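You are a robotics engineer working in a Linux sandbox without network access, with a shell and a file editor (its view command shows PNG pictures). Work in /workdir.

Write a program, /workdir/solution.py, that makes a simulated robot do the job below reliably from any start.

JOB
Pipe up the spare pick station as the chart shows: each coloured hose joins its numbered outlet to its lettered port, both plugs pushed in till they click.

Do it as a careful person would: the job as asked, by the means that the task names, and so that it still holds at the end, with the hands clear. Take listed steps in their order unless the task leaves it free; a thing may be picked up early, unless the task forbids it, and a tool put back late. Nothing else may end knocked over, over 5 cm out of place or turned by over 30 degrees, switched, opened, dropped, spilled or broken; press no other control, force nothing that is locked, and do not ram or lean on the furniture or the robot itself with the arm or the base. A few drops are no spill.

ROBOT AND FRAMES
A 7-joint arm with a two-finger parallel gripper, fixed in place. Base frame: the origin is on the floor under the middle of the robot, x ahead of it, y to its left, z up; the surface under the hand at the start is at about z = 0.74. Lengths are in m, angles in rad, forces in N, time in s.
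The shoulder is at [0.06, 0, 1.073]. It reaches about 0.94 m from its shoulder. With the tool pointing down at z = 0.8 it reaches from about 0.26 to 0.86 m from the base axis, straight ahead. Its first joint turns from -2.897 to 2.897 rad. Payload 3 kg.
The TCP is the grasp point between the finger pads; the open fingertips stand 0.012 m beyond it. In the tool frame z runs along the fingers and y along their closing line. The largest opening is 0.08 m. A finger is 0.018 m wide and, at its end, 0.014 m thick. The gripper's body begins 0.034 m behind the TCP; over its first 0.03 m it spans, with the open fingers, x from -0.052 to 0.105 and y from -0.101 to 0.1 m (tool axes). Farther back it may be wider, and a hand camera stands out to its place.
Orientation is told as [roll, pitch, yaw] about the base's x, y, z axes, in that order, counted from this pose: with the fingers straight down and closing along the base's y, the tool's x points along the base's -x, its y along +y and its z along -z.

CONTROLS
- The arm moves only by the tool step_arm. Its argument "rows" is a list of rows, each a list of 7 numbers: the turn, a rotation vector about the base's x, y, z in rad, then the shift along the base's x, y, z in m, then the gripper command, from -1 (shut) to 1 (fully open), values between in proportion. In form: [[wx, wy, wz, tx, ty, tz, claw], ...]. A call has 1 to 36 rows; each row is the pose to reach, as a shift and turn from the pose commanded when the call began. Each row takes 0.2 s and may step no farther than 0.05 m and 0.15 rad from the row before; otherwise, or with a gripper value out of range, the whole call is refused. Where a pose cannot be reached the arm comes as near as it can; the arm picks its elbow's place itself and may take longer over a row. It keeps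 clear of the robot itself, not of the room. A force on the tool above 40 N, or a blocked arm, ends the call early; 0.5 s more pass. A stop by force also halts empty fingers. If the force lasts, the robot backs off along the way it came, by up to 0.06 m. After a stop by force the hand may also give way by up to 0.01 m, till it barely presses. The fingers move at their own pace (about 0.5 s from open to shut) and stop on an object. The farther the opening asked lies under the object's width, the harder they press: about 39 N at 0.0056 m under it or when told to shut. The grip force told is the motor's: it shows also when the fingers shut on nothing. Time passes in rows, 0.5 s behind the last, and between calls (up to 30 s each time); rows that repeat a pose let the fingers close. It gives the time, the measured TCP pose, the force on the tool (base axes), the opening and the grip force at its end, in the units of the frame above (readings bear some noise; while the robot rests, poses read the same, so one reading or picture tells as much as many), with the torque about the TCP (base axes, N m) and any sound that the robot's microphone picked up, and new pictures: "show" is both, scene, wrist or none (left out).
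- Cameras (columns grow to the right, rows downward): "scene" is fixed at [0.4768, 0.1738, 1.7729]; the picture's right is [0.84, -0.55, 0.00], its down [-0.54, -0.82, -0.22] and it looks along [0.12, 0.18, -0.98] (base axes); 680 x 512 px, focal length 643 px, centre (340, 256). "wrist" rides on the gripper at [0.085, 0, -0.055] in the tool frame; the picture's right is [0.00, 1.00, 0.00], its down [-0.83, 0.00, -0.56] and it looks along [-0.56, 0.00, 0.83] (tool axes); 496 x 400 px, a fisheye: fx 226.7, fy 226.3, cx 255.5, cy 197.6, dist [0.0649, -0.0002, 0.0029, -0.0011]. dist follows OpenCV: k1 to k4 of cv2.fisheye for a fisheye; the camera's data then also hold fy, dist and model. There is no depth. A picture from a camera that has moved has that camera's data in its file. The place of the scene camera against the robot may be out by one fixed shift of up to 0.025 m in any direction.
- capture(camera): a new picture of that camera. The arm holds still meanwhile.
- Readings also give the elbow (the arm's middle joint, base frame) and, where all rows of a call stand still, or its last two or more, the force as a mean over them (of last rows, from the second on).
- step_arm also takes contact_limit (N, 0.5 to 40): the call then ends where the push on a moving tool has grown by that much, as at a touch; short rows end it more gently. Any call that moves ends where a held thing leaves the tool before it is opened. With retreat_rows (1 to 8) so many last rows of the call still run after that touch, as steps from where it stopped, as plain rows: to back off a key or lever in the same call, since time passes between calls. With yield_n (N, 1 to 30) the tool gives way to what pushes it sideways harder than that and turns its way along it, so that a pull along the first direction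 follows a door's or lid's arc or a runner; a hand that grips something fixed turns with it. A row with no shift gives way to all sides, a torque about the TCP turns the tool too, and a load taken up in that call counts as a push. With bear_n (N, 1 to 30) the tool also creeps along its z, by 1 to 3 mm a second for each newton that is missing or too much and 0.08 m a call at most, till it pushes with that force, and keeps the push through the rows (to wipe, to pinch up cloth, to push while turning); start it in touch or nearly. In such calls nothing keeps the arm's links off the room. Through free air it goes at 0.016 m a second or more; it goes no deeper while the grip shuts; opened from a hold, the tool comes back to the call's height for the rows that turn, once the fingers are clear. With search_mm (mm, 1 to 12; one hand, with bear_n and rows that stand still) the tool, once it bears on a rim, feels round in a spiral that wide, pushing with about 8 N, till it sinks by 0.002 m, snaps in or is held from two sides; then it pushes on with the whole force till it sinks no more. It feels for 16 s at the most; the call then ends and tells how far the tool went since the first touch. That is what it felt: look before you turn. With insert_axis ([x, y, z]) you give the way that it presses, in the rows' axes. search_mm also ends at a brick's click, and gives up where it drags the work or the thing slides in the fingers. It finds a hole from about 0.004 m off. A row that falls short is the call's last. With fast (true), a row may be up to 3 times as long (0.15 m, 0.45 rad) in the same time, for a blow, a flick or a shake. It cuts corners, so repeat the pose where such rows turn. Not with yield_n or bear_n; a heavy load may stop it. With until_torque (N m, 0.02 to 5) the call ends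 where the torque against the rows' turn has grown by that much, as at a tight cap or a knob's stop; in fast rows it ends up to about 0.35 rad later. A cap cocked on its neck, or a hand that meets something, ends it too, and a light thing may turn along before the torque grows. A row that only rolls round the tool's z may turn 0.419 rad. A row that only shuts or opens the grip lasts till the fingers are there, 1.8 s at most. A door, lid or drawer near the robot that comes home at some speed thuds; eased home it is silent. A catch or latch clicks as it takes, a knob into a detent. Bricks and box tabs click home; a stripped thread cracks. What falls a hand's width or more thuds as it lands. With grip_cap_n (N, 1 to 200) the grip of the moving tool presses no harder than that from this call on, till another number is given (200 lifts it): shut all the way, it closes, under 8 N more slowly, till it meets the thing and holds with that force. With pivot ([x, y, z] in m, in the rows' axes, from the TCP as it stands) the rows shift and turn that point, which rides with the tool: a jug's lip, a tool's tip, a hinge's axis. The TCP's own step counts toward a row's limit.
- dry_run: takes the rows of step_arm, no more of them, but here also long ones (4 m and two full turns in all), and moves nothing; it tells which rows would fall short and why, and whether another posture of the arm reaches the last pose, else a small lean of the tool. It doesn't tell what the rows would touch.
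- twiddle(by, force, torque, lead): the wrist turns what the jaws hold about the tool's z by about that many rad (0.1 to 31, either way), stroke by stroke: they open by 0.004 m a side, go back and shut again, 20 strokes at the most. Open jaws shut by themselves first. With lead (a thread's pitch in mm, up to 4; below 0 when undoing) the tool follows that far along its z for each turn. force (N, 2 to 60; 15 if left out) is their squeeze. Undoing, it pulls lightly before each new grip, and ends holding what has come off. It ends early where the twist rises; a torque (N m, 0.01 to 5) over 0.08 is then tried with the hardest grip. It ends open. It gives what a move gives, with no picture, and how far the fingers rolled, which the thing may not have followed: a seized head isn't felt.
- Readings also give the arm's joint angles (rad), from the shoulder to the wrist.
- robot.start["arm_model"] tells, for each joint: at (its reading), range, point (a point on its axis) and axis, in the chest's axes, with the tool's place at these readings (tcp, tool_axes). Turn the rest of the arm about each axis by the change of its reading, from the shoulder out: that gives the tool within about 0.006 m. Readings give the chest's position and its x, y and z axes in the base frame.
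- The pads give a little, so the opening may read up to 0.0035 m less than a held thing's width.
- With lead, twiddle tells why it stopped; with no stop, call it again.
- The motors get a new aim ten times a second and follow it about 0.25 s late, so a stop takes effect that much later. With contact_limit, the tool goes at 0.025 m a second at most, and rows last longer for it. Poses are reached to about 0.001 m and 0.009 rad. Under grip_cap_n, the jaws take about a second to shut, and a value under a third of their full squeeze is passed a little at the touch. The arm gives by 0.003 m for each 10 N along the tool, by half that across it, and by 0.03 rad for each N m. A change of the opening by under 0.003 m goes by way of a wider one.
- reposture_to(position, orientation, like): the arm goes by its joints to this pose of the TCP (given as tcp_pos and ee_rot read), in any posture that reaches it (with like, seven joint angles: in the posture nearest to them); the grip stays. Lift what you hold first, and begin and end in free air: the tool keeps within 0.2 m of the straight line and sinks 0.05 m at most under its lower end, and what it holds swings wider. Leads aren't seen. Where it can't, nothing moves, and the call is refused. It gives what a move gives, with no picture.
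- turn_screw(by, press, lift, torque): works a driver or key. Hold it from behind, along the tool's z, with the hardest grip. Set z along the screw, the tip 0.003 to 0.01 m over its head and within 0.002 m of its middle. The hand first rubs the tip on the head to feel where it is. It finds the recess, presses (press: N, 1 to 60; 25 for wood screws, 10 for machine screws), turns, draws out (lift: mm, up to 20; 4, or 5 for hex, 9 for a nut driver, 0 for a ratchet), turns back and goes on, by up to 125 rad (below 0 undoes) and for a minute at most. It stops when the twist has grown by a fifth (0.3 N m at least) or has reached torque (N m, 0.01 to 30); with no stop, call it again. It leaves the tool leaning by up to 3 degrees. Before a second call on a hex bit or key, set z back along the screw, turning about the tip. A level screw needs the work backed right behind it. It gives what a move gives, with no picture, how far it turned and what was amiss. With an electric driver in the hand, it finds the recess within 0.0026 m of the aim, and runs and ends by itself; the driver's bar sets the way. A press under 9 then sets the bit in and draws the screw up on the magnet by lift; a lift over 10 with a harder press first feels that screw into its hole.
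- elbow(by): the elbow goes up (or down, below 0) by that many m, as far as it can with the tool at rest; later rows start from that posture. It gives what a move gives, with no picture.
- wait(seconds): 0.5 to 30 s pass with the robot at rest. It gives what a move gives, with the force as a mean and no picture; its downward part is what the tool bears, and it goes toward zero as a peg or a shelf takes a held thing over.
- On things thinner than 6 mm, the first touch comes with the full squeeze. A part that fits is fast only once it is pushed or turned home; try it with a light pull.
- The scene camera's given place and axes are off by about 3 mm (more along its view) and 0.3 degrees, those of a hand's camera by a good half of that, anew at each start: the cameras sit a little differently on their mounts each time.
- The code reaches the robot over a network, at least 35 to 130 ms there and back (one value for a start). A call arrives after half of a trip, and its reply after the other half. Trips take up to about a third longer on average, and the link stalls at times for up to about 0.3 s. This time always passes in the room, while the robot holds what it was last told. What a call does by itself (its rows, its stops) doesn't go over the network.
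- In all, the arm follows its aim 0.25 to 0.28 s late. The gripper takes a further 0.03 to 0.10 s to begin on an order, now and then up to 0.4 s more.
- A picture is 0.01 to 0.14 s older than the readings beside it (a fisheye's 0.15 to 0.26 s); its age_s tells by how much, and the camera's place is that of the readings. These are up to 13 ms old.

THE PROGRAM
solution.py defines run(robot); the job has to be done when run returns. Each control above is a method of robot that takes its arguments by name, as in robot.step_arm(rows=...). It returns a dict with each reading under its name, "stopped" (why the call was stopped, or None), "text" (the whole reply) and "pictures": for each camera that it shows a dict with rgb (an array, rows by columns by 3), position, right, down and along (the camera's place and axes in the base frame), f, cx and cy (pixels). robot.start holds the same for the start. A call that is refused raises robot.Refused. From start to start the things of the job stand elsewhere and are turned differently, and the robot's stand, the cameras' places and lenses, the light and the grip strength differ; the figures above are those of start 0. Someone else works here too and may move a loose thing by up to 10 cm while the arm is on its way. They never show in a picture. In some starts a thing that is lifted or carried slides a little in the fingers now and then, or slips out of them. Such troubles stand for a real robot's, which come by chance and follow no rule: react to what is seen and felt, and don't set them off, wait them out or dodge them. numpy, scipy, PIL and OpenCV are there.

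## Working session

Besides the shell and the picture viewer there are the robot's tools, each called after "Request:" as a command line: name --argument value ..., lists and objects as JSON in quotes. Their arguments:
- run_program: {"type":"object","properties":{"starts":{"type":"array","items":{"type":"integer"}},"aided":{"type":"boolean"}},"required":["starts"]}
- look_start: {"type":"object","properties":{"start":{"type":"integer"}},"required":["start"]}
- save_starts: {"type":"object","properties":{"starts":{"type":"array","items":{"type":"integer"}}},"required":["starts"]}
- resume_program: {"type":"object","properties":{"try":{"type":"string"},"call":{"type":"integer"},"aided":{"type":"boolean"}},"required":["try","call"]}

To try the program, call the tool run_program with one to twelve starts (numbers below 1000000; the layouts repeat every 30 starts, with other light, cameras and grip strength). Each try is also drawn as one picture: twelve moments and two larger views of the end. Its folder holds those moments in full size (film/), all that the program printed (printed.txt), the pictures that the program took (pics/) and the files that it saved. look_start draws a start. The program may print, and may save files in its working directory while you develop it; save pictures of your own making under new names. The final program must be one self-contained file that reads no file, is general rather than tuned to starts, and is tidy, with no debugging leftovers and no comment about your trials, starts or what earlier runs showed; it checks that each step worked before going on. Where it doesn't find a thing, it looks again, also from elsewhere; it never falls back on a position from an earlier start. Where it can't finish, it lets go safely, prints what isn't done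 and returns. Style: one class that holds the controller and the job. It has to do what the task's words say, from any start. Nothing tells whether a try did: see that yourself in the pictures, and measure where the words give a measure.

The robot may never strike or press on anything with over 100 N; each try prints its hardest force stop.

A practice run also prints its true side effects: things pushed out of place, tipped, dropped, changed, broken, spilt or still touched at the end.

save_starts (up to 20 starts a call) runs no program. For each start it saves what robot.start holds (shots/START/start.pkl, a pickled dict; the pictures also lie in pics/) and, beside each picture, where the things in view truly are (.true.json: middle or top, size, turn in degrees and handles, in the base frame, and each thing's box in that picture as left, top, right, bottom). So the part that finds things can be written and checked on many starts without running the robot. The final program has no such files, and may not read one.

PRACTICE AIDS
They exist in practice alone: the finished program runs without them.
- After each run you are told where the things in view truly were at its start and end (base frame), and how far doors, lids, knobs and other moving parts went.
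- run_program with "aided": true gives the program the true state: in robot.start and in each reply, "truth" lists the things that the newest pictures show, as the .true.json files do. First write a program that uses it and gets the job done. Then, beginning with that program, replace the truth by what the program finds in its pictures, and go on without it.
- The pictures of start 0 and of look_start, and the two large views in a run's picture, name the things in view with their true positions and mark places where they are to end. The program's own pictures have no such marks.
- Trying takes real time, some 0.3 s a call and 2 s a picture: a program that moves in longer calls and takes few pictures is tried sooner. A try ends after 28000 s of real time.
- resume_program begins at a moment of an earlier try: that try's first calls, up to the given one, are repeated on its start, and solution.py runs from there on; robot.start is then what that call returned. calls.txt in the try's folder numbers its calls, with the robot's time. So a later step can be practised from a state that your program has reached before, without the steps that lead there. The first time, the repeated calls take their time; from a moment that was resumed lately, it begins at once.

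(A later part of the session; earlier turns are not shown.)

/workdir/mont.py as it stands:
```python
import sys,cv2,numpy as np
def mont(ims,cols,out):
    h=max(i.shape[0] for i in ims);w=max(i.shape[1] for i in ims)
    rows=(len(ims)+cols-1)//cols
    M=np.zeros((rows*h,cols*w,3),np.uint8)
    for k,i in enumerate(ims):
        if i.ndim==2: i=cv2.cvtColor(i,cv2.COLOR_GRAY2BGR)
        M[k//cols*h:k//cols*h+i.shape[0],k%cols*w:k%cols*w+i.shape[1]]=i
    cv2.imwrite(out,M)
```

```bash
cd /workdir; ls; cat core.py
```

```text
__pycache__
ba.pkl
ba.py
cam.py
coarse.pkl
col.py
core.py
dev.py
ex1.py
kin.py
lib0.py
mont.py
pics
pl1.py
runs
shots
show.py
solution.py
start0
t_plug.py
v
"""Pipes up the pick station: five hoses, each from its outlet to its port."""
import cv2
import numpy as np
from scipy.optimize import least_squares
from scipy.spatial.transform import Rotation

# The station in its own frame: u to the right, v toward the chart, z above the floor.
LABEL_Z = 0.7502
SOCKETS = {
    "1": (-0.080, 0.05, 0.7993), "2": (-0.040, 0.05, 0.7993), "3": (0.0, 0.05, 0.7993),
    "4": (0.040, 0.05, 0.7993), "5": (0.080, 0.05, 0.7993),
    "A": (-0.130, -0.05, 0.7972), "B": (-0.075, -0.05, 0.7972), "C": (0.0, -0.05, 0.7911),
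    "D": (0.070, -0.05, 0.7932), "E": (0.110, -0.05, 0.7932),
}
HOLES = np.array(list(SOCKETS.values()))
LABELS = np.array([(u, v - 0.033, LABEL_Z) for u, v, _ in HOLES])

TABLE_Z = 0.740

# A plug along its axis, measured from the middle of its coloured body: (from, to, radius).
NOSE, BODY, COLLAR = (0.010, 0.022, 0.003), (-0.010, 0.010, 0.0062), (-0.017, -0.010, 0.0045)
LYING_Z = TABLE_Z + 0.006
TINTS = {"blue": (-0.63, -0.01, 0.64), "red": (0.75, -0.35, -0.40),
         "green": (-0.40, 0.52, -0.12), "yellow": (0.52, 0.31, -0.83)}

UP = np.array([0.0, 0.0, 1.0])
TOOL_DOWN = np.diag([-1.0, 1.0, -1.0])
CAMERA_AT = np.array([0.085, 0.0, -0.055])
CAMERA_ALONG = np.array([-0.56, 0.0, 0.828])


def unit(v):
    v = np.asarray(v, float)
    return v / np.maximum(np.linalg.norm(v, axis=-1, keepdims=True), 1e-12)


def turn(vector):
    return Rotation.from_rotvec(vector).as_matrix()


def turn_between(first, second):
    return Rotation.from_matrix(second @ first.T).as_rotvec()


def heading(angle):
    return np.array([np.cos(angle), np.sin(angle), 0.0])


def tool_axes(yaw, tilt):
    """Fingers down, then tipped toward the heading yaw; the camera is on the side away from it."""
    return turn([0, 0, yaw]) @ turn([0, -tilt, 0]) @ TOOL_DOWN


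def project(view, points):
    """Pixel places of points in the base frame; those behind the camera land outside the picture."""
    c = (np.asarray(points, float) - view["position"]) @ view["axes"].T
    if view["dist"] is None:
        scale = 1.0 / np.maximum(c[..., 2], 1e-4)
    else:
        radius = np.maximum(np.hypot(c[..., 0], c[..., 1]), 1e-9)
        angle = np.minimum(np.arctan2(radius, c[..., 2]), 1.9)
        scale = angle * np.polyval([*view["dist"][::-1], 1.0], angle ** 2) / radius
    return c[..., :2] * scale[..., None] * view["focal"] + view["centre"]


def sample(view, points, image=None):
    """The picture's values at a grid of points."""
    pixels = project(view, points).astype(np.float32)
    source = view["rgb"] if image is None else image
    return cv2.remap(source, pixels[..., 0], pixels[..., 1], cv2.INTER_LINEAR)


def grid(origin, across, along, xs, ys):
    return origin + xs[None, :, None] * across + ys[:, None, None] * along


def peak(score):
    """Column and row of a score map's top, to a fraction of a cell; None if it lies on the rim."""
    j, i = np.unravel_index(score.argmax(), score.shape)
    if not (0 < i < score.shape[1] - 1 and 0 < j < score.shape[0] - 1):
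        return None
    shift = [0.5 * (a - c) / min(a - 2 * b + c, -1e-9) for a, b, c in (score[j, i - 1:i + 2], score[j - 1:j + 2, i])]
    return np.array([i, j]) + shift


def paint(patch, colour, cell):
    """How much of each pixel (0 to 1) is of a hose's colour; cell is a pixel's size in m."""
    if colour == "black":
        bright = patch.max(2) + 2
        size = 2 * int(0.011 / cell) + 1
        ground = cv2.morphologyEx(cv2.blur(bright, (size // 5, size // 5)), cv2.MORPH_CLOSE, np.ones((size, size)))
        return np.clip((0.92 - bright / ground) / 0.6, 0, 1)
    shade = np.log(patch + 4)
    chroma = shade - shade.mean(2, keepdims=True)
    tint = np.array(TINTS[colour], np.float32)
    strength = chroma @ tint / np.linalg.norm(tint)
    likeness = strength / (np.linalg.norm(chroma, axis=2) + 1e-3)
    return np.clip(strength / np.linalg.norm(tint), 0, 1) * np.clip((likeness - 0.8) / 0.12, 0, 1)


class PipeUp:
    def __init__(self, robot):
        self.robot = robot
        self.now = robot.start
        self.aim = (self.position, self.axes)
        self.opening = 0.08
        self.mount_error = np.zeros(6)
        self.origin = None
        self.frame = None

    # ------------------------------------------------------------------ motion

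    @property
    def position(self):
        return np.array(self.now["tcp_pos"], float)

    @property
    def axes(self):
        return Rotation.from_euler("xyz", self.now["ee_rot"]).as_matrix() @ TOOL_DOWN

    def send(self, poses, **options):
        """One call of step_arm through the given poses. Tells whether it ran to its end."""
        start, start_axes = self.aim
        claw = float(np.clip(self.opening / 0.04 - 1, -1, 1))
        rows = [[*map(float, turn_between(start_axes, axes)), *map(float, place - start), claw] for place, axes in poses]
        self.now = self.robot.step_arm(rows=rows, **options)
        self.aim = poses[-1]
        if self.now["stopped"]:
            self.aim = (self.position, self.axes)
        return not self.now["stopped"]

    def path(self, waypoints, step=0.045, swing=0.14):
        poses, (place, axes) = [], self.aim
        for goal, goal_axes in waypoints:
            shift, rotation = goal - place, turn_between(axes, goal_axes)
            count = max(1, int(np.ceil(max(np.linalg.norm(shift) / step, np.linalg.norm(rotation) / swing))))
            poses += [(place + shift * k / count, turn(rotation * k / count) @ axes) for k in range(1, count + 1)]
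            place, axes = goal, goal_axes
        return poses

    def follow(self, waypoints, step=0.045, swing=0.14, rest=0, **options):
        poses = self.path(waypoints, step, swing)
        poses += [poses[-1]] * rest
        return all(self.send(poses[k:k + 36], **options) for k in range(0, len(poses), 36))

    def go(self, place, axes=None, **options):
        return self.follow([(np.asarray(place, float), self.aim[1] if axes is None else axes)], **options)

    def set_opening(self, opening, rows=3, **options):
        self.opening = opening
        self.send([self.aim] * rows, **options)

    # ----------------------------------------------------------------- cameras

    def view_of(self, picture):
        axes = Rotation.from_matrix([picture["right"], picture["down"], picture["along"]]).as_matrix()
        fisheye = picture.get("model") == "fisheye"
        rgb = np.asarray(picture["rgb"], np.float32)
        shade = np.log(rgb[rgb.min(2) >= np.median(rgb.min(2))] + 4)
        cast = np.exp(np.median(shade - shade.mean(1, keepdims=True), axis=0))
        view = {"rgb": rgb / cast, "given": (np.array(picture["position"], float), axes),
                "focal": np.array([picture["f"], picture.get("fy", picture["f"])], float),
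                "centre": np.array([picture["cx"], picture["cy"]], float),
                "dist": np.array(picture["dist"], float) if fisheye else None,
                "tool": (self.position, self.axes), "width": self.now["gripper_width"]}
        return self.remount(view, self.mount_error if fisheye else np.zeros(6))

    @staticmethod
    def remount(view, error):
        place, axes = view["given"]
        return {**view, "position": place + axes.T @ error[:3], "axes": turn(error[3:]) @ axes}

    def look(self, camera="wrist"):
        return self.view_of(self.robot.capture(camera=camera)["pictures"][camera])

    def look_at(self, target, distance, yaw, tilt):
        axes = tool_axes(yaw, tilt)
        self.go(target - axes @ (CAMERA_ALONG * distance + CAMERA_AT), axes, rest=2)
        return self.look()

    # ----------------------------------------------------------------- station

    def to_base(self, points):
        return self.origin + np.asarray(points, float) @ self.frame.T

    def to_station(self, points):
        return (np.asarray(points, float) - self.origin) @ self.frame

    @staticmethod
    def spot_station(view):
        """Where the pattern of ten white labels fits the picture best: score (0 to 1), x, y, yaw."""
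        cell = 0.002
        xs, ys = np.arange(0.0, 1.0, cell), np.arange(-0.7, 0.8, cell)
        shade = np.log(sample(view, grid(UP * LABEL_Z, heading(0), heading(np.pi / 2), xs, ys)).min(2) + 12)
        radius = np.hypot(*np.mgrid[-9:10, -9:10]) * cell
        label, ground = (radius >= 0.006) & (radius <= 0.0105), (radius >= 0.0145) & (radius <= 0.018)
        kernel = (label / label.sum() - ground / ground.sum()).astype(np.float32)
        response = np.clip(cv2.filter2D(shade, -1, kernel) / 0.6, -0.5, 1.0)
        best = (-1.0, 0.0, 0.0, 0.0)
        for yaw in np.radians(np.arange(-179.0, 180.0, 2.0)):
            offsets = np.rint(LABELS @ turn([0, 0, yaw]).T / cell).astype(int)
            score = sum(np.roll(response, (-dy, -dx), (0, 1)) for dx, dy, _ in offsets) / len(offsets)
            j, i = np.unravel_index(score.argmax(), score.shape)
            best = max(best, (float(score[j, i]), xs[i], ys[j], yaw))
        return best

    def sight_mark(self, view, mark, is_label, reach):
        """The pixel at which a label or a socket's hole near the station point mark is seen, or None."""
        cell = 0.0004
        half = 34 if is_label else 16
        y, x = np.mgrid[-half:half + 1, -half:half + 1] * cell
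        if is_label:
            size = np.maximum(abs(x), abs(y))
            bright, dark = (size > 0.009) & (size <= 0.011), (size > 0.011) & (size < 0.013)
        else:
            size = np.hypot(x, y)
            bright, dark = (size > 0.0035) & (size < 0.0058), size < 0.003
        kernel = (bright / bright.sum() - dark / dark.sum()).astype(np.float32)
        margin = int(reach / cell)
        steps = np.arange(-half - margin, half + margin + 1) * cell
        centre = self.to_base(mark)
        patch = sample(view, grid(centre, self.frame[:, 0], self.frame[:, 1], steps, steps)).mean(2)
        score = cv2.matchTemplate(patch, kernel, cv2.TM_CCORR)
        top = peak(score)
        if top is None or patch.min() < 1 or score.max() < 0.25 * patch.mean():
            return None
        return project(view, centre + self.frame[:, :2] @ (top - margin) * cell)

    def fit_station(self, views):
        """Fits the station's place and the hand camera's mounting error to the labels and holes seen."""
        marks = np.vstack([LABELS, HOLES])
        state = np.r_[self.origin, np.arctan2(self.frame[1, 0], self.frame[0, 0]), self.mount_error]
        for reach in (0.008, 0.004, 0.003):
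            seen = []
            for view in views:
                mounted = self.remount(view, state[4:])
                pixels = {k: self.sight_mark(mounted, mark, k < len(LABELS), reach) for k, mark in enumerate(marks)}
                pixels = {k: pixel for k, pixel in pixels.items() if pixel is not None}
                if pixels:
                    seen.append((view, marks[list(pixels)], np.array(list(pixels.values()))))

            def misfit(x):
                errors = [project(self.remount(view, x[4:]), x[:3] + points @ turn([0, 0, x[3]]).T) - pixels
                          for view, points, pixels in seen]
                return np.concatenate([*map(np.ravel, errors), 0.3 * x[4:] / 0.003, [0.3 * x[2] / 0.001]])

            fit = least_squares(misfit, state, loss="cauchy", f_scale=0.4, x_scale=0.001)
            state = fit.x
            self.origin, self.frame = state[:3], turn([0, 0, state[3]])
        self.mount_error = state[4:]
        return int((np.linalg.norm(fit.fun[:-7].reshape(-1, 2), axis=1) < 0.8).sum())

    def find_station(self):
        views = [self.view_of(picture) for picture in self.now["pictures"].values()]
        _, x, y, yaw = max(map(self.spot_station, views))
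        self.origin, self.frame = np.array([x, y, 0.0]), turn([0, 0, yaw])
        ahead = np.arctan2(y, x - 0.06)
        first = self.look_at(self.to_base([0, 0, 0.77]), 0.28, ahead, -0.3)
        _, x, y, yaw = self.spot_station(first)
        self.origin, self.frame = np.array([x, y, 0.0]), turn([0, 0, yaw])
        views = [first]
        for u, distance, twist, tilt in ((0.05, 0.21, -1.2, -0.2), (0, 0.18, 0.0, 0.1), (0, 0.18, 0.8, -0.3), (0, 0.21, 2.0, 0.0)):
            views.append(self.look_at(self.to_base([u, 0, 0.77]), distance, ahead + twist, tilt))
        return self.fit_station(views)

    # ------------------------------------------------------------------- plugs

    def spot_plugs(self, view, colour, height=LYING_Z):
        """Plugs of a colour that seem to lie at this height: (score, middle, axis toward the nose), best first."""
        cell = 0.001
        us, vs = np.arange(-0.46, 0.52, cell), np.arange(-0.22, 0.40, cell)
        points = grid(self.to_base([0, 0, height]), self.frame[:, 0], self.frame[:, 1], us, vs)
        cover = paint(sample(view, points), colour, cell).astype(np.float32)
        blobs = cv2.GaussianBlur(cover, (0, 0), 4) - cv2.GaussianBlur(cover, (0, 0), 12)
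        rows, columns = np.nonzero((blobs > 0.18) & (blobs == cv2.dilate(blobs, np.ones((13, 13)))))
        angles = np.radians(np.arange(0, 360, 6.0))
        along, across = np.meshgrid(np.arange(-32, 26.0), np.arange(-13, 14.0), indexing="ij")
        cos, sin = np.cos(angles)[:, None, None], np.sin(angles)[:, None, None]
        dx, dy = (np.float32(d.reshape(len(angles), -1)) for d in (along * cos - across * sin, along * sin + across * cos))
        side = abs(across)
        body, flanks = (abs(along) <= 8) & (side <= 4), (abs(along) <= 10) & (side >= 9)
        nose, shoulders = (along >= 14) & (side <= 6), (along <= -13) & (side >= 7)
        found = []
        for row, column in zip(rows, columns):
            seen = cv2.remap(cover, dx + np.float32(column), dy + np.float32(row), cv2.INTER_LINEAR)
            seen = seen.reshape(-1, *along.shape)
            hose = seen[:, :12, 9:18].max(2).mean(1)
            score = (0.7 * seen[:, body].mean(1) + 0.5 * np.minimum(hose, 0.6) - seen[:, flanks].mean(1)
                     - 0.7 * seen[:, nose].mean(1) - 0.5 * seen[:, shoulders].mean(1))
            k = score.argmax()
            found.append((float(score[k]), points[row, column], self.frame @ heading(angles[k])))
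        return sorted((plug for plug in found if plug[0] > 0.4), key=lambda plug: -plug[0])

    @staticmethod
    def draw_plug(eye, plane, middle, axis):
        """The coloured part of a plug as seen from eye on a square patch; plane is (centre, axes, cell, half)."""
        centre, axes, cell, half = plane
        fine = 3
        canvas = np.zeros((fine * (2 * half + 1),) * 2, np.uint8)
        side = unit(np.cross(axis, axes[2]))
        angles = np.linspace(0, 2 * np.pi, 16, endpoint=False)[:, None]
        ring = np.cos(angles) * side + np.sin(angles) * np.cross(axis, side)
        level = (eye - middle) @ axis
        for part in sorted((NOSE, BODY, COLLAR), key=lambda part: -max(part[0] - level, level - part[1])):
            rays = (np.vstack([middle + end * axis + part[2] * ring for end in part[:2]]) - eye) @ axes.T
            spots = rays[:, :2] / rays[:, 2:] * np.linalg.norm(centre - eye) / cell
            corners = np.rint(((spots + half) * fine + (fine - 1) / 2) * 16).astype(np.int32)
            cv2.fillConvexPoly(canvas, cv2.convexHull(corners), 255 * (part is BODY), cv2.LINE_8, 4)
        return cv2.resize(np.float32(canvas) / 255, (2 * half + 1,) * 2, interpolation=cv2.INTER_AREA)

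    def fit_plug(self, views, colour, middle, axis, keep_height=False):
        """Fits a plug's pose to its outline in the views: middle, axis and the worst view's likeness (0 to 1)."""
        cell, half = 0.0005, 48
        steps = np.arange(-half, half + 1) * cell
        patches = []
        for view in views:
            ray = unit(middle - view["position"])
            right = unit(np.cross(view["axes"][1], ray))
            axes = np.array([right, np.cross(ray, right), ray])
            cover = np.float32(paint(sample(view, grid(middle, axes[0], axes[1], steps, steps)), colour, cell))
            patches.append((view["position"], (middle, axes, cell, half), cover))
        side = unit(np.cross(UP, axis))
        top = np.cross(axis, side)

        def pose(x):
            x = x * ([1, 1, 0, 1, 0] if keep_height else 1)
            return middle + x[:3] * 0.001, unit(axis + 0.05 * (x[3] * side + x[4] * top))

        def compare(x, soften, masks):
            pairs = []
            for (eye, plane, cover), mask in zip(patches, masks):
                drawn = cv2.GaussianBlur(self.draw_plug(eye, plane, *pose(x)), (0, 0), np.hypot(soften, 1.2))
                pairs.append((drawn[mask], cv2.GaussianBlur(cover, (0, 0), soften)[mask]))
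            return pairs

        def misfit(x, soften, masks):
            errors = [drawn * (drawn @ seen) / (drawn @ drawn + 1e-6) - seen for drawn, seen in compare(x, soften, masks)]
            return np.concatenate([*errors, 0.1 * x[2:]])

        x = np.zeros(5)
        for soften, rim in ((4.0, 27), (1.0, 13)):
            masks = [cv2.dilate(self.draw_plug(eye, plane, *pose(x)), np.ones((rim, rim))) > 0.5 for eye, plane, _ in patches]
            for _ in range(6):
                slopes = np.array([(misfit(x + d, soften, masks) - misfit(x - d, soften, masks)) / 0.8
                                   for d in 0.4 * np.eye(5)])
                change = -np.linalg.solve(slopes @ slopes.T + 0.01 * np.eye(5), slopes @ misfit(x, soften, masks))
                x = x + np.clip(change, -3, 3)
                if abs(change).max() < 0.08:
                    break
        likeness = min(np.corrcoef(drawn, seen)[0, 1] if min(drawn.std(), seen.std()) > 0.05 else 0.0
                       for drawn, seen in compare(x, 1.0, masks))
        return *pose(x), float(likeness)
```

```bash
cd /workdir; cat dev.py; cat solution.py; cat kin.py; cat show.py; cat lib0.py | head -80; nproc; free -g
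```

```text
import sys,pickle,time,numpy as np
np.set_printoptions(precision=4,suppress=True,linewidth=200)
import core
from core import *
class Dev(PipeUp):
    def __init__(s,robot):
        s.log=[]; s.f=open('dev.txt','w'); s.tag=''; super().__init__(robot)
    def note(s,*a): print('%6.1f'%s.now['time_s'],*a,file=s.f,flush=True)
    def send(s,poses,**o):
        r=super().send(poses,**o)
        if s.now['stopped']: s.note('   STOP',s.now['stopped'][:110])
        if 'sound' in s.now['text'] : s.note('   SOUND',[l for l in s.now['text'].split('\n') if 'sound' in l])
        return r
    def look(s,camera='wrist',tag=None):
        v=super().look(camera); s.log.append({**v,'rgb':v['rgb'].astype(np.uint8),'cam':camera,'tag':tag or s.tag,'t':s.now['time_s']}); return v
    def st(s,t=''):
        o=s.now; s.note(t,o['tcp_pos'],'err',(s.position-s.aim[0])*1000,turn_between(s.aim[1],s.axes).round(3),'F',o.get('mean force',o['ft_force']),'w',o['gripper_width'],o['grasp_force'],'q',np.round(o['joint angles'],2))
    def save(s): pickle.dump(s.log,open('log.pkl','wb'))
    def truth(s):
        s.robot.capture(camera='scene'); return s.robot.capture(camera='scene')['truth']
import sys; sys.path.insert(0,'/workdir')
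from dev import *
def run(robot):
    a=Dev(robot)
    try: job(a,robot)
    finally: a.save()
def job(a,robot):
    a.note(a.find_station(),a.origin,a.mount_error)
    T=robot.start['truth']
    pl=sorted([t for t in T if t['name']=='red hose plug'],key=lambda t:t['centre'][0])[0]
    c=np.array(pl['centre']); hd=np.radians(pl['yaw']+90); ax=-heading(hd)
    t=np.radians(46)
    R=tool_axes(hd,-t); p=c-ax*0.0085; p[2]=0.756
    a.opening=0.03
    a.go(p+[0,0,0.06],R); a.go(p+[0,0,0.004],R,rest=1); a.st(); 
    a.go(p,R,rest=1); a.st(); a.look()
    a.set_opening(0); a.st('grip'); a.look()
    tip=a.axes.T@(c+ax*0.0195-a.position); axis=a.axes.T@ax; a.note('tip',tip,axis)
    phi=np.arctan2(axis[0],axis[2]); tip[1]=0
    a.go(p+[0,0,0.1]); 
    S=a.to_base(SOCKETS['E']); R=tool_axes(np.radians(285-45+180),phi)
    a.go(S+[0,0,0.05]-R@tip,R,step=0.03); a.st()
    a.go(S+[0,0,0.003]-R@tip,R,step=0.015,rest=1); a.st(); a.look(); a.look('scene')
    for k in range(3):
        e=S+[0,0,0.003]-(a.position+a.axes@tip); a.note('e',e*1000)
        a.go(a.aim[0]+e,rest=1); a.st()
    a.look()
    for k in range(20):
        a.go(a.aim[0]-[0,0,0.001],rest=2); a.st('depth %.1f'%((S-(a.position+a.axes@tip))[2]*1000))
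        if k in (8,12): a.look()
        if a.now['mean force'][2]>25: break
    a.note(a.now['text'])
    a.look(); a.look('scene')
    for k in range(12):
        a.go(a.aim[0]+[0,0,0.001],rest=2); a.st('depth %.1f'%((S-(a.position+a.axes@tip))[2]*1000))
        if a.now['mean force'][2]<-10: break
    a.look()
    a.set_opening(0.022); a.go(a.aim[0]-a.axes[:,2]*0.05); a.look(); a.go(a.aim[0]+[0,0,0.15]); a.look('scene')
import numpy as np,pickle
from lib0 import *
class Kin:
    def __init__(s,start):
        m=start['arm_model']; c=np.array(start['chest position'])
        s.at=np.array(m['at']); s.lim=np.array(m['range']); s.pt=np.array(m['point'])+c; s.ax=np.array([unit(a) for a in m['axis']])
        s.tcp=np.array(m['tcp'])+c; s.tR=Rot.from_matrix(np.array(m['tool_axes']).T).as_matrix()
    def fk(s,q):
        Rs=Rot.from_rotvec(s.ax*(q-s.at)[:,None]).as_matrix()
        R=np.eye(3); t=np.zeros(3); A=np.empty((7,3)); P=np.empty((7,3))
        for i in range(7):
            A[i]=R@s.ax[i]; P[i]=R@s.pt[i]+t
            t=t+R@(s.pt[i]-Rs[i]@s.pt[i]); R=R@Rs[i]
        p=R@s.tcp+t
        return p,R@s.tR,np.vstack([np.cross(A,p-P).T,A.T]),P
    def ik(s,p,R,q,margin=0.05,it=60):
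        q=np.array(q,float); lo=s.lim[:,0]+margin; hi=s.lim[:,1]-margin; lo[3]=0.35
        for k in range(it):
            pp,RR,J,_=s.fk(q); e=np.r_[p-pp,0.3*Rot.from_matrix(R@RR.T).as_rotvec()]; J[3:]*=0.3
            if np.linalg.norm(e)<5e-4: return q
            free=np.ones(7,bool)
            for _ in range(3):
                Jf=J*free; dq=Jf.T@np.linalg.solve(Jf@Jf.T+1e-4*np.eye(6),e)
                bad=((q<=lo)&(dq<0))|((q>=hi)&(dq>0))
                if not bad.any(): break
                free&=~bad
            q=np.clip(q+dq*min(1,0.4/(abs(dq).max()+1e-9)),lo,hi)
        return None
    def solve(s,p,R):
        hd=np.arctan2(p[1],p[0]-0.06); sols=[]
        for q3 in (0,0.7,-0.7):
            for q7 in (-2.6,-0.8,1.2):
                q=s.ik(p,R,[hd-q3*0.8,0.5,q3,1.8,0,0.9,q7],it=30)
                if q is not None: sols.append(q)
        return min(sols,key=lambda q:abs(q[2])+0.3*abs(q[4])) if sols else None
import sys,pickle,cv2,glob
from mont import mont
# show.py run cam cols crop(x0,y0,x1,y1) scale [idx...]
run=glob.glob('runs/%s*'%sys.argv[1])[0]
L=[p for p in pickle.load(open(run+'/log.pkl','rb')) if p['cam']==sys.argv[2]]
cols=int(sys.argv[3]); x0,y0,x1,y1=map(int,sys.argv[4].split(',')); sc=float(sys.argv[5])
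idx=[int(x) for x in sys.argv[6:]] or range(len(L))
ims=[]
for k in idx:
    i=cv2.resize(cv2.cvtColor(L[k]['rgb'].astype('uint8'),cv2.COLOR_RGB2BGR)[y0:y1,x0:x1],None,fx=sc,fy=sc,interpolation=cv2.INTER_CUBIC)
    cv2.putText(i,'%d %s'%(k,L[k].get('tag','')),(4,16),0,0.55,(0,255,255),1); ims.append(i)
mont(ims,cols,'v/%s.png'%('a' if sys.argv[2]=='scene' else 'b')); print(len(L))
import numpy as np, cv2, pickle, os
from scipy.spatial.transform import Rotation as Rot
np.set_printoptions(precision=4,suppress=True,linewidth=200)
R0=np.diag([-1.,1,-1])
def rv(v): return Rot.from_rotvec(v).as_matrix()
def Rz(a): return rv([0,0,a])
def Ry(a): return rv([0,a,0])
def unit(v): v=np.asarray(v,float); return v/np.linalg.norm(v)
def ori(yaw,tilt):
    "tilt>0: fingers point toward heading yaw (camera low side);"
    return Rz(yaw)@Ry(-tilt)@R0
class Arm:
    def __init__(s,robot):
        s.r=robot; s.last=robot.start; s.claw=1.0; s.log=[]
    @property
    def p(s): return np.array(s.last['tcp_pos'])
    @property
    def R(s): return Rot.from_euler('xyz',s.last['ee_rot']).as_matrix()@R0
    def step(s,rows,**k):
        s.last=s.r.step_arm(rows=[[float(x) for x in r] for r in rows],**k)
        if s.last['stopped']: print('STOP',s.last['stopped'])
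        return s.last
    def move(s,p,R=None,claw=None,v=0.045,w=0.14,hold=0,**k):
        if claw is not None: s.claw=claw
        if R is None: R=s.R
        while True:
            d=np.array(p)-s.p; r=Rot.from_matrix(R@s.R.T).as_rotvec()
            n=max(1,int(np.ceil(max(np.linalg.norm(d)/v,np.linalg.norm(r)/w))))
            m=min(n,36-hold)
            rows=[[*(r*i/n),*(d*i/n),s.claw] for i in range(1,m+1)]
            rows+=[rows[-1]]*hold
            o=s.step(rows,**k)
            if m==n or o['stopped']: return o
    def grip(s,claw,n=3,**k):
        s.claw=claw; return s.step([[0,0,0,0,0,0,claw]]*n,**k)
    def snap(s,cam,tag=''):
        o=s.r.capture(camera=cam); pic=dict(o['pictures'][cam]); pic['p']=s.p; pic['R']=s.R; pic['tag']=tag; pic['cam']=cam; pic['truth']=o.get('truth')
        s.log.append(pic); return pic
    def save(s,name): pickle.dump(s.log,open(name,'wb'))
    def st(s,t=''):
        o=s.last; print(t,o['time_s'],o['tcp_pos'],o['ee_rot'],'F',o['ft_force'],'T',o['torque'],'w',o['gripper_width'],o['grasp_force'],'q',o['joint angles'])
2
               total        used        free      shared  buff/cache   available
Mem:               3           0           3           0           0           3
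Swap:              0           0           0
```

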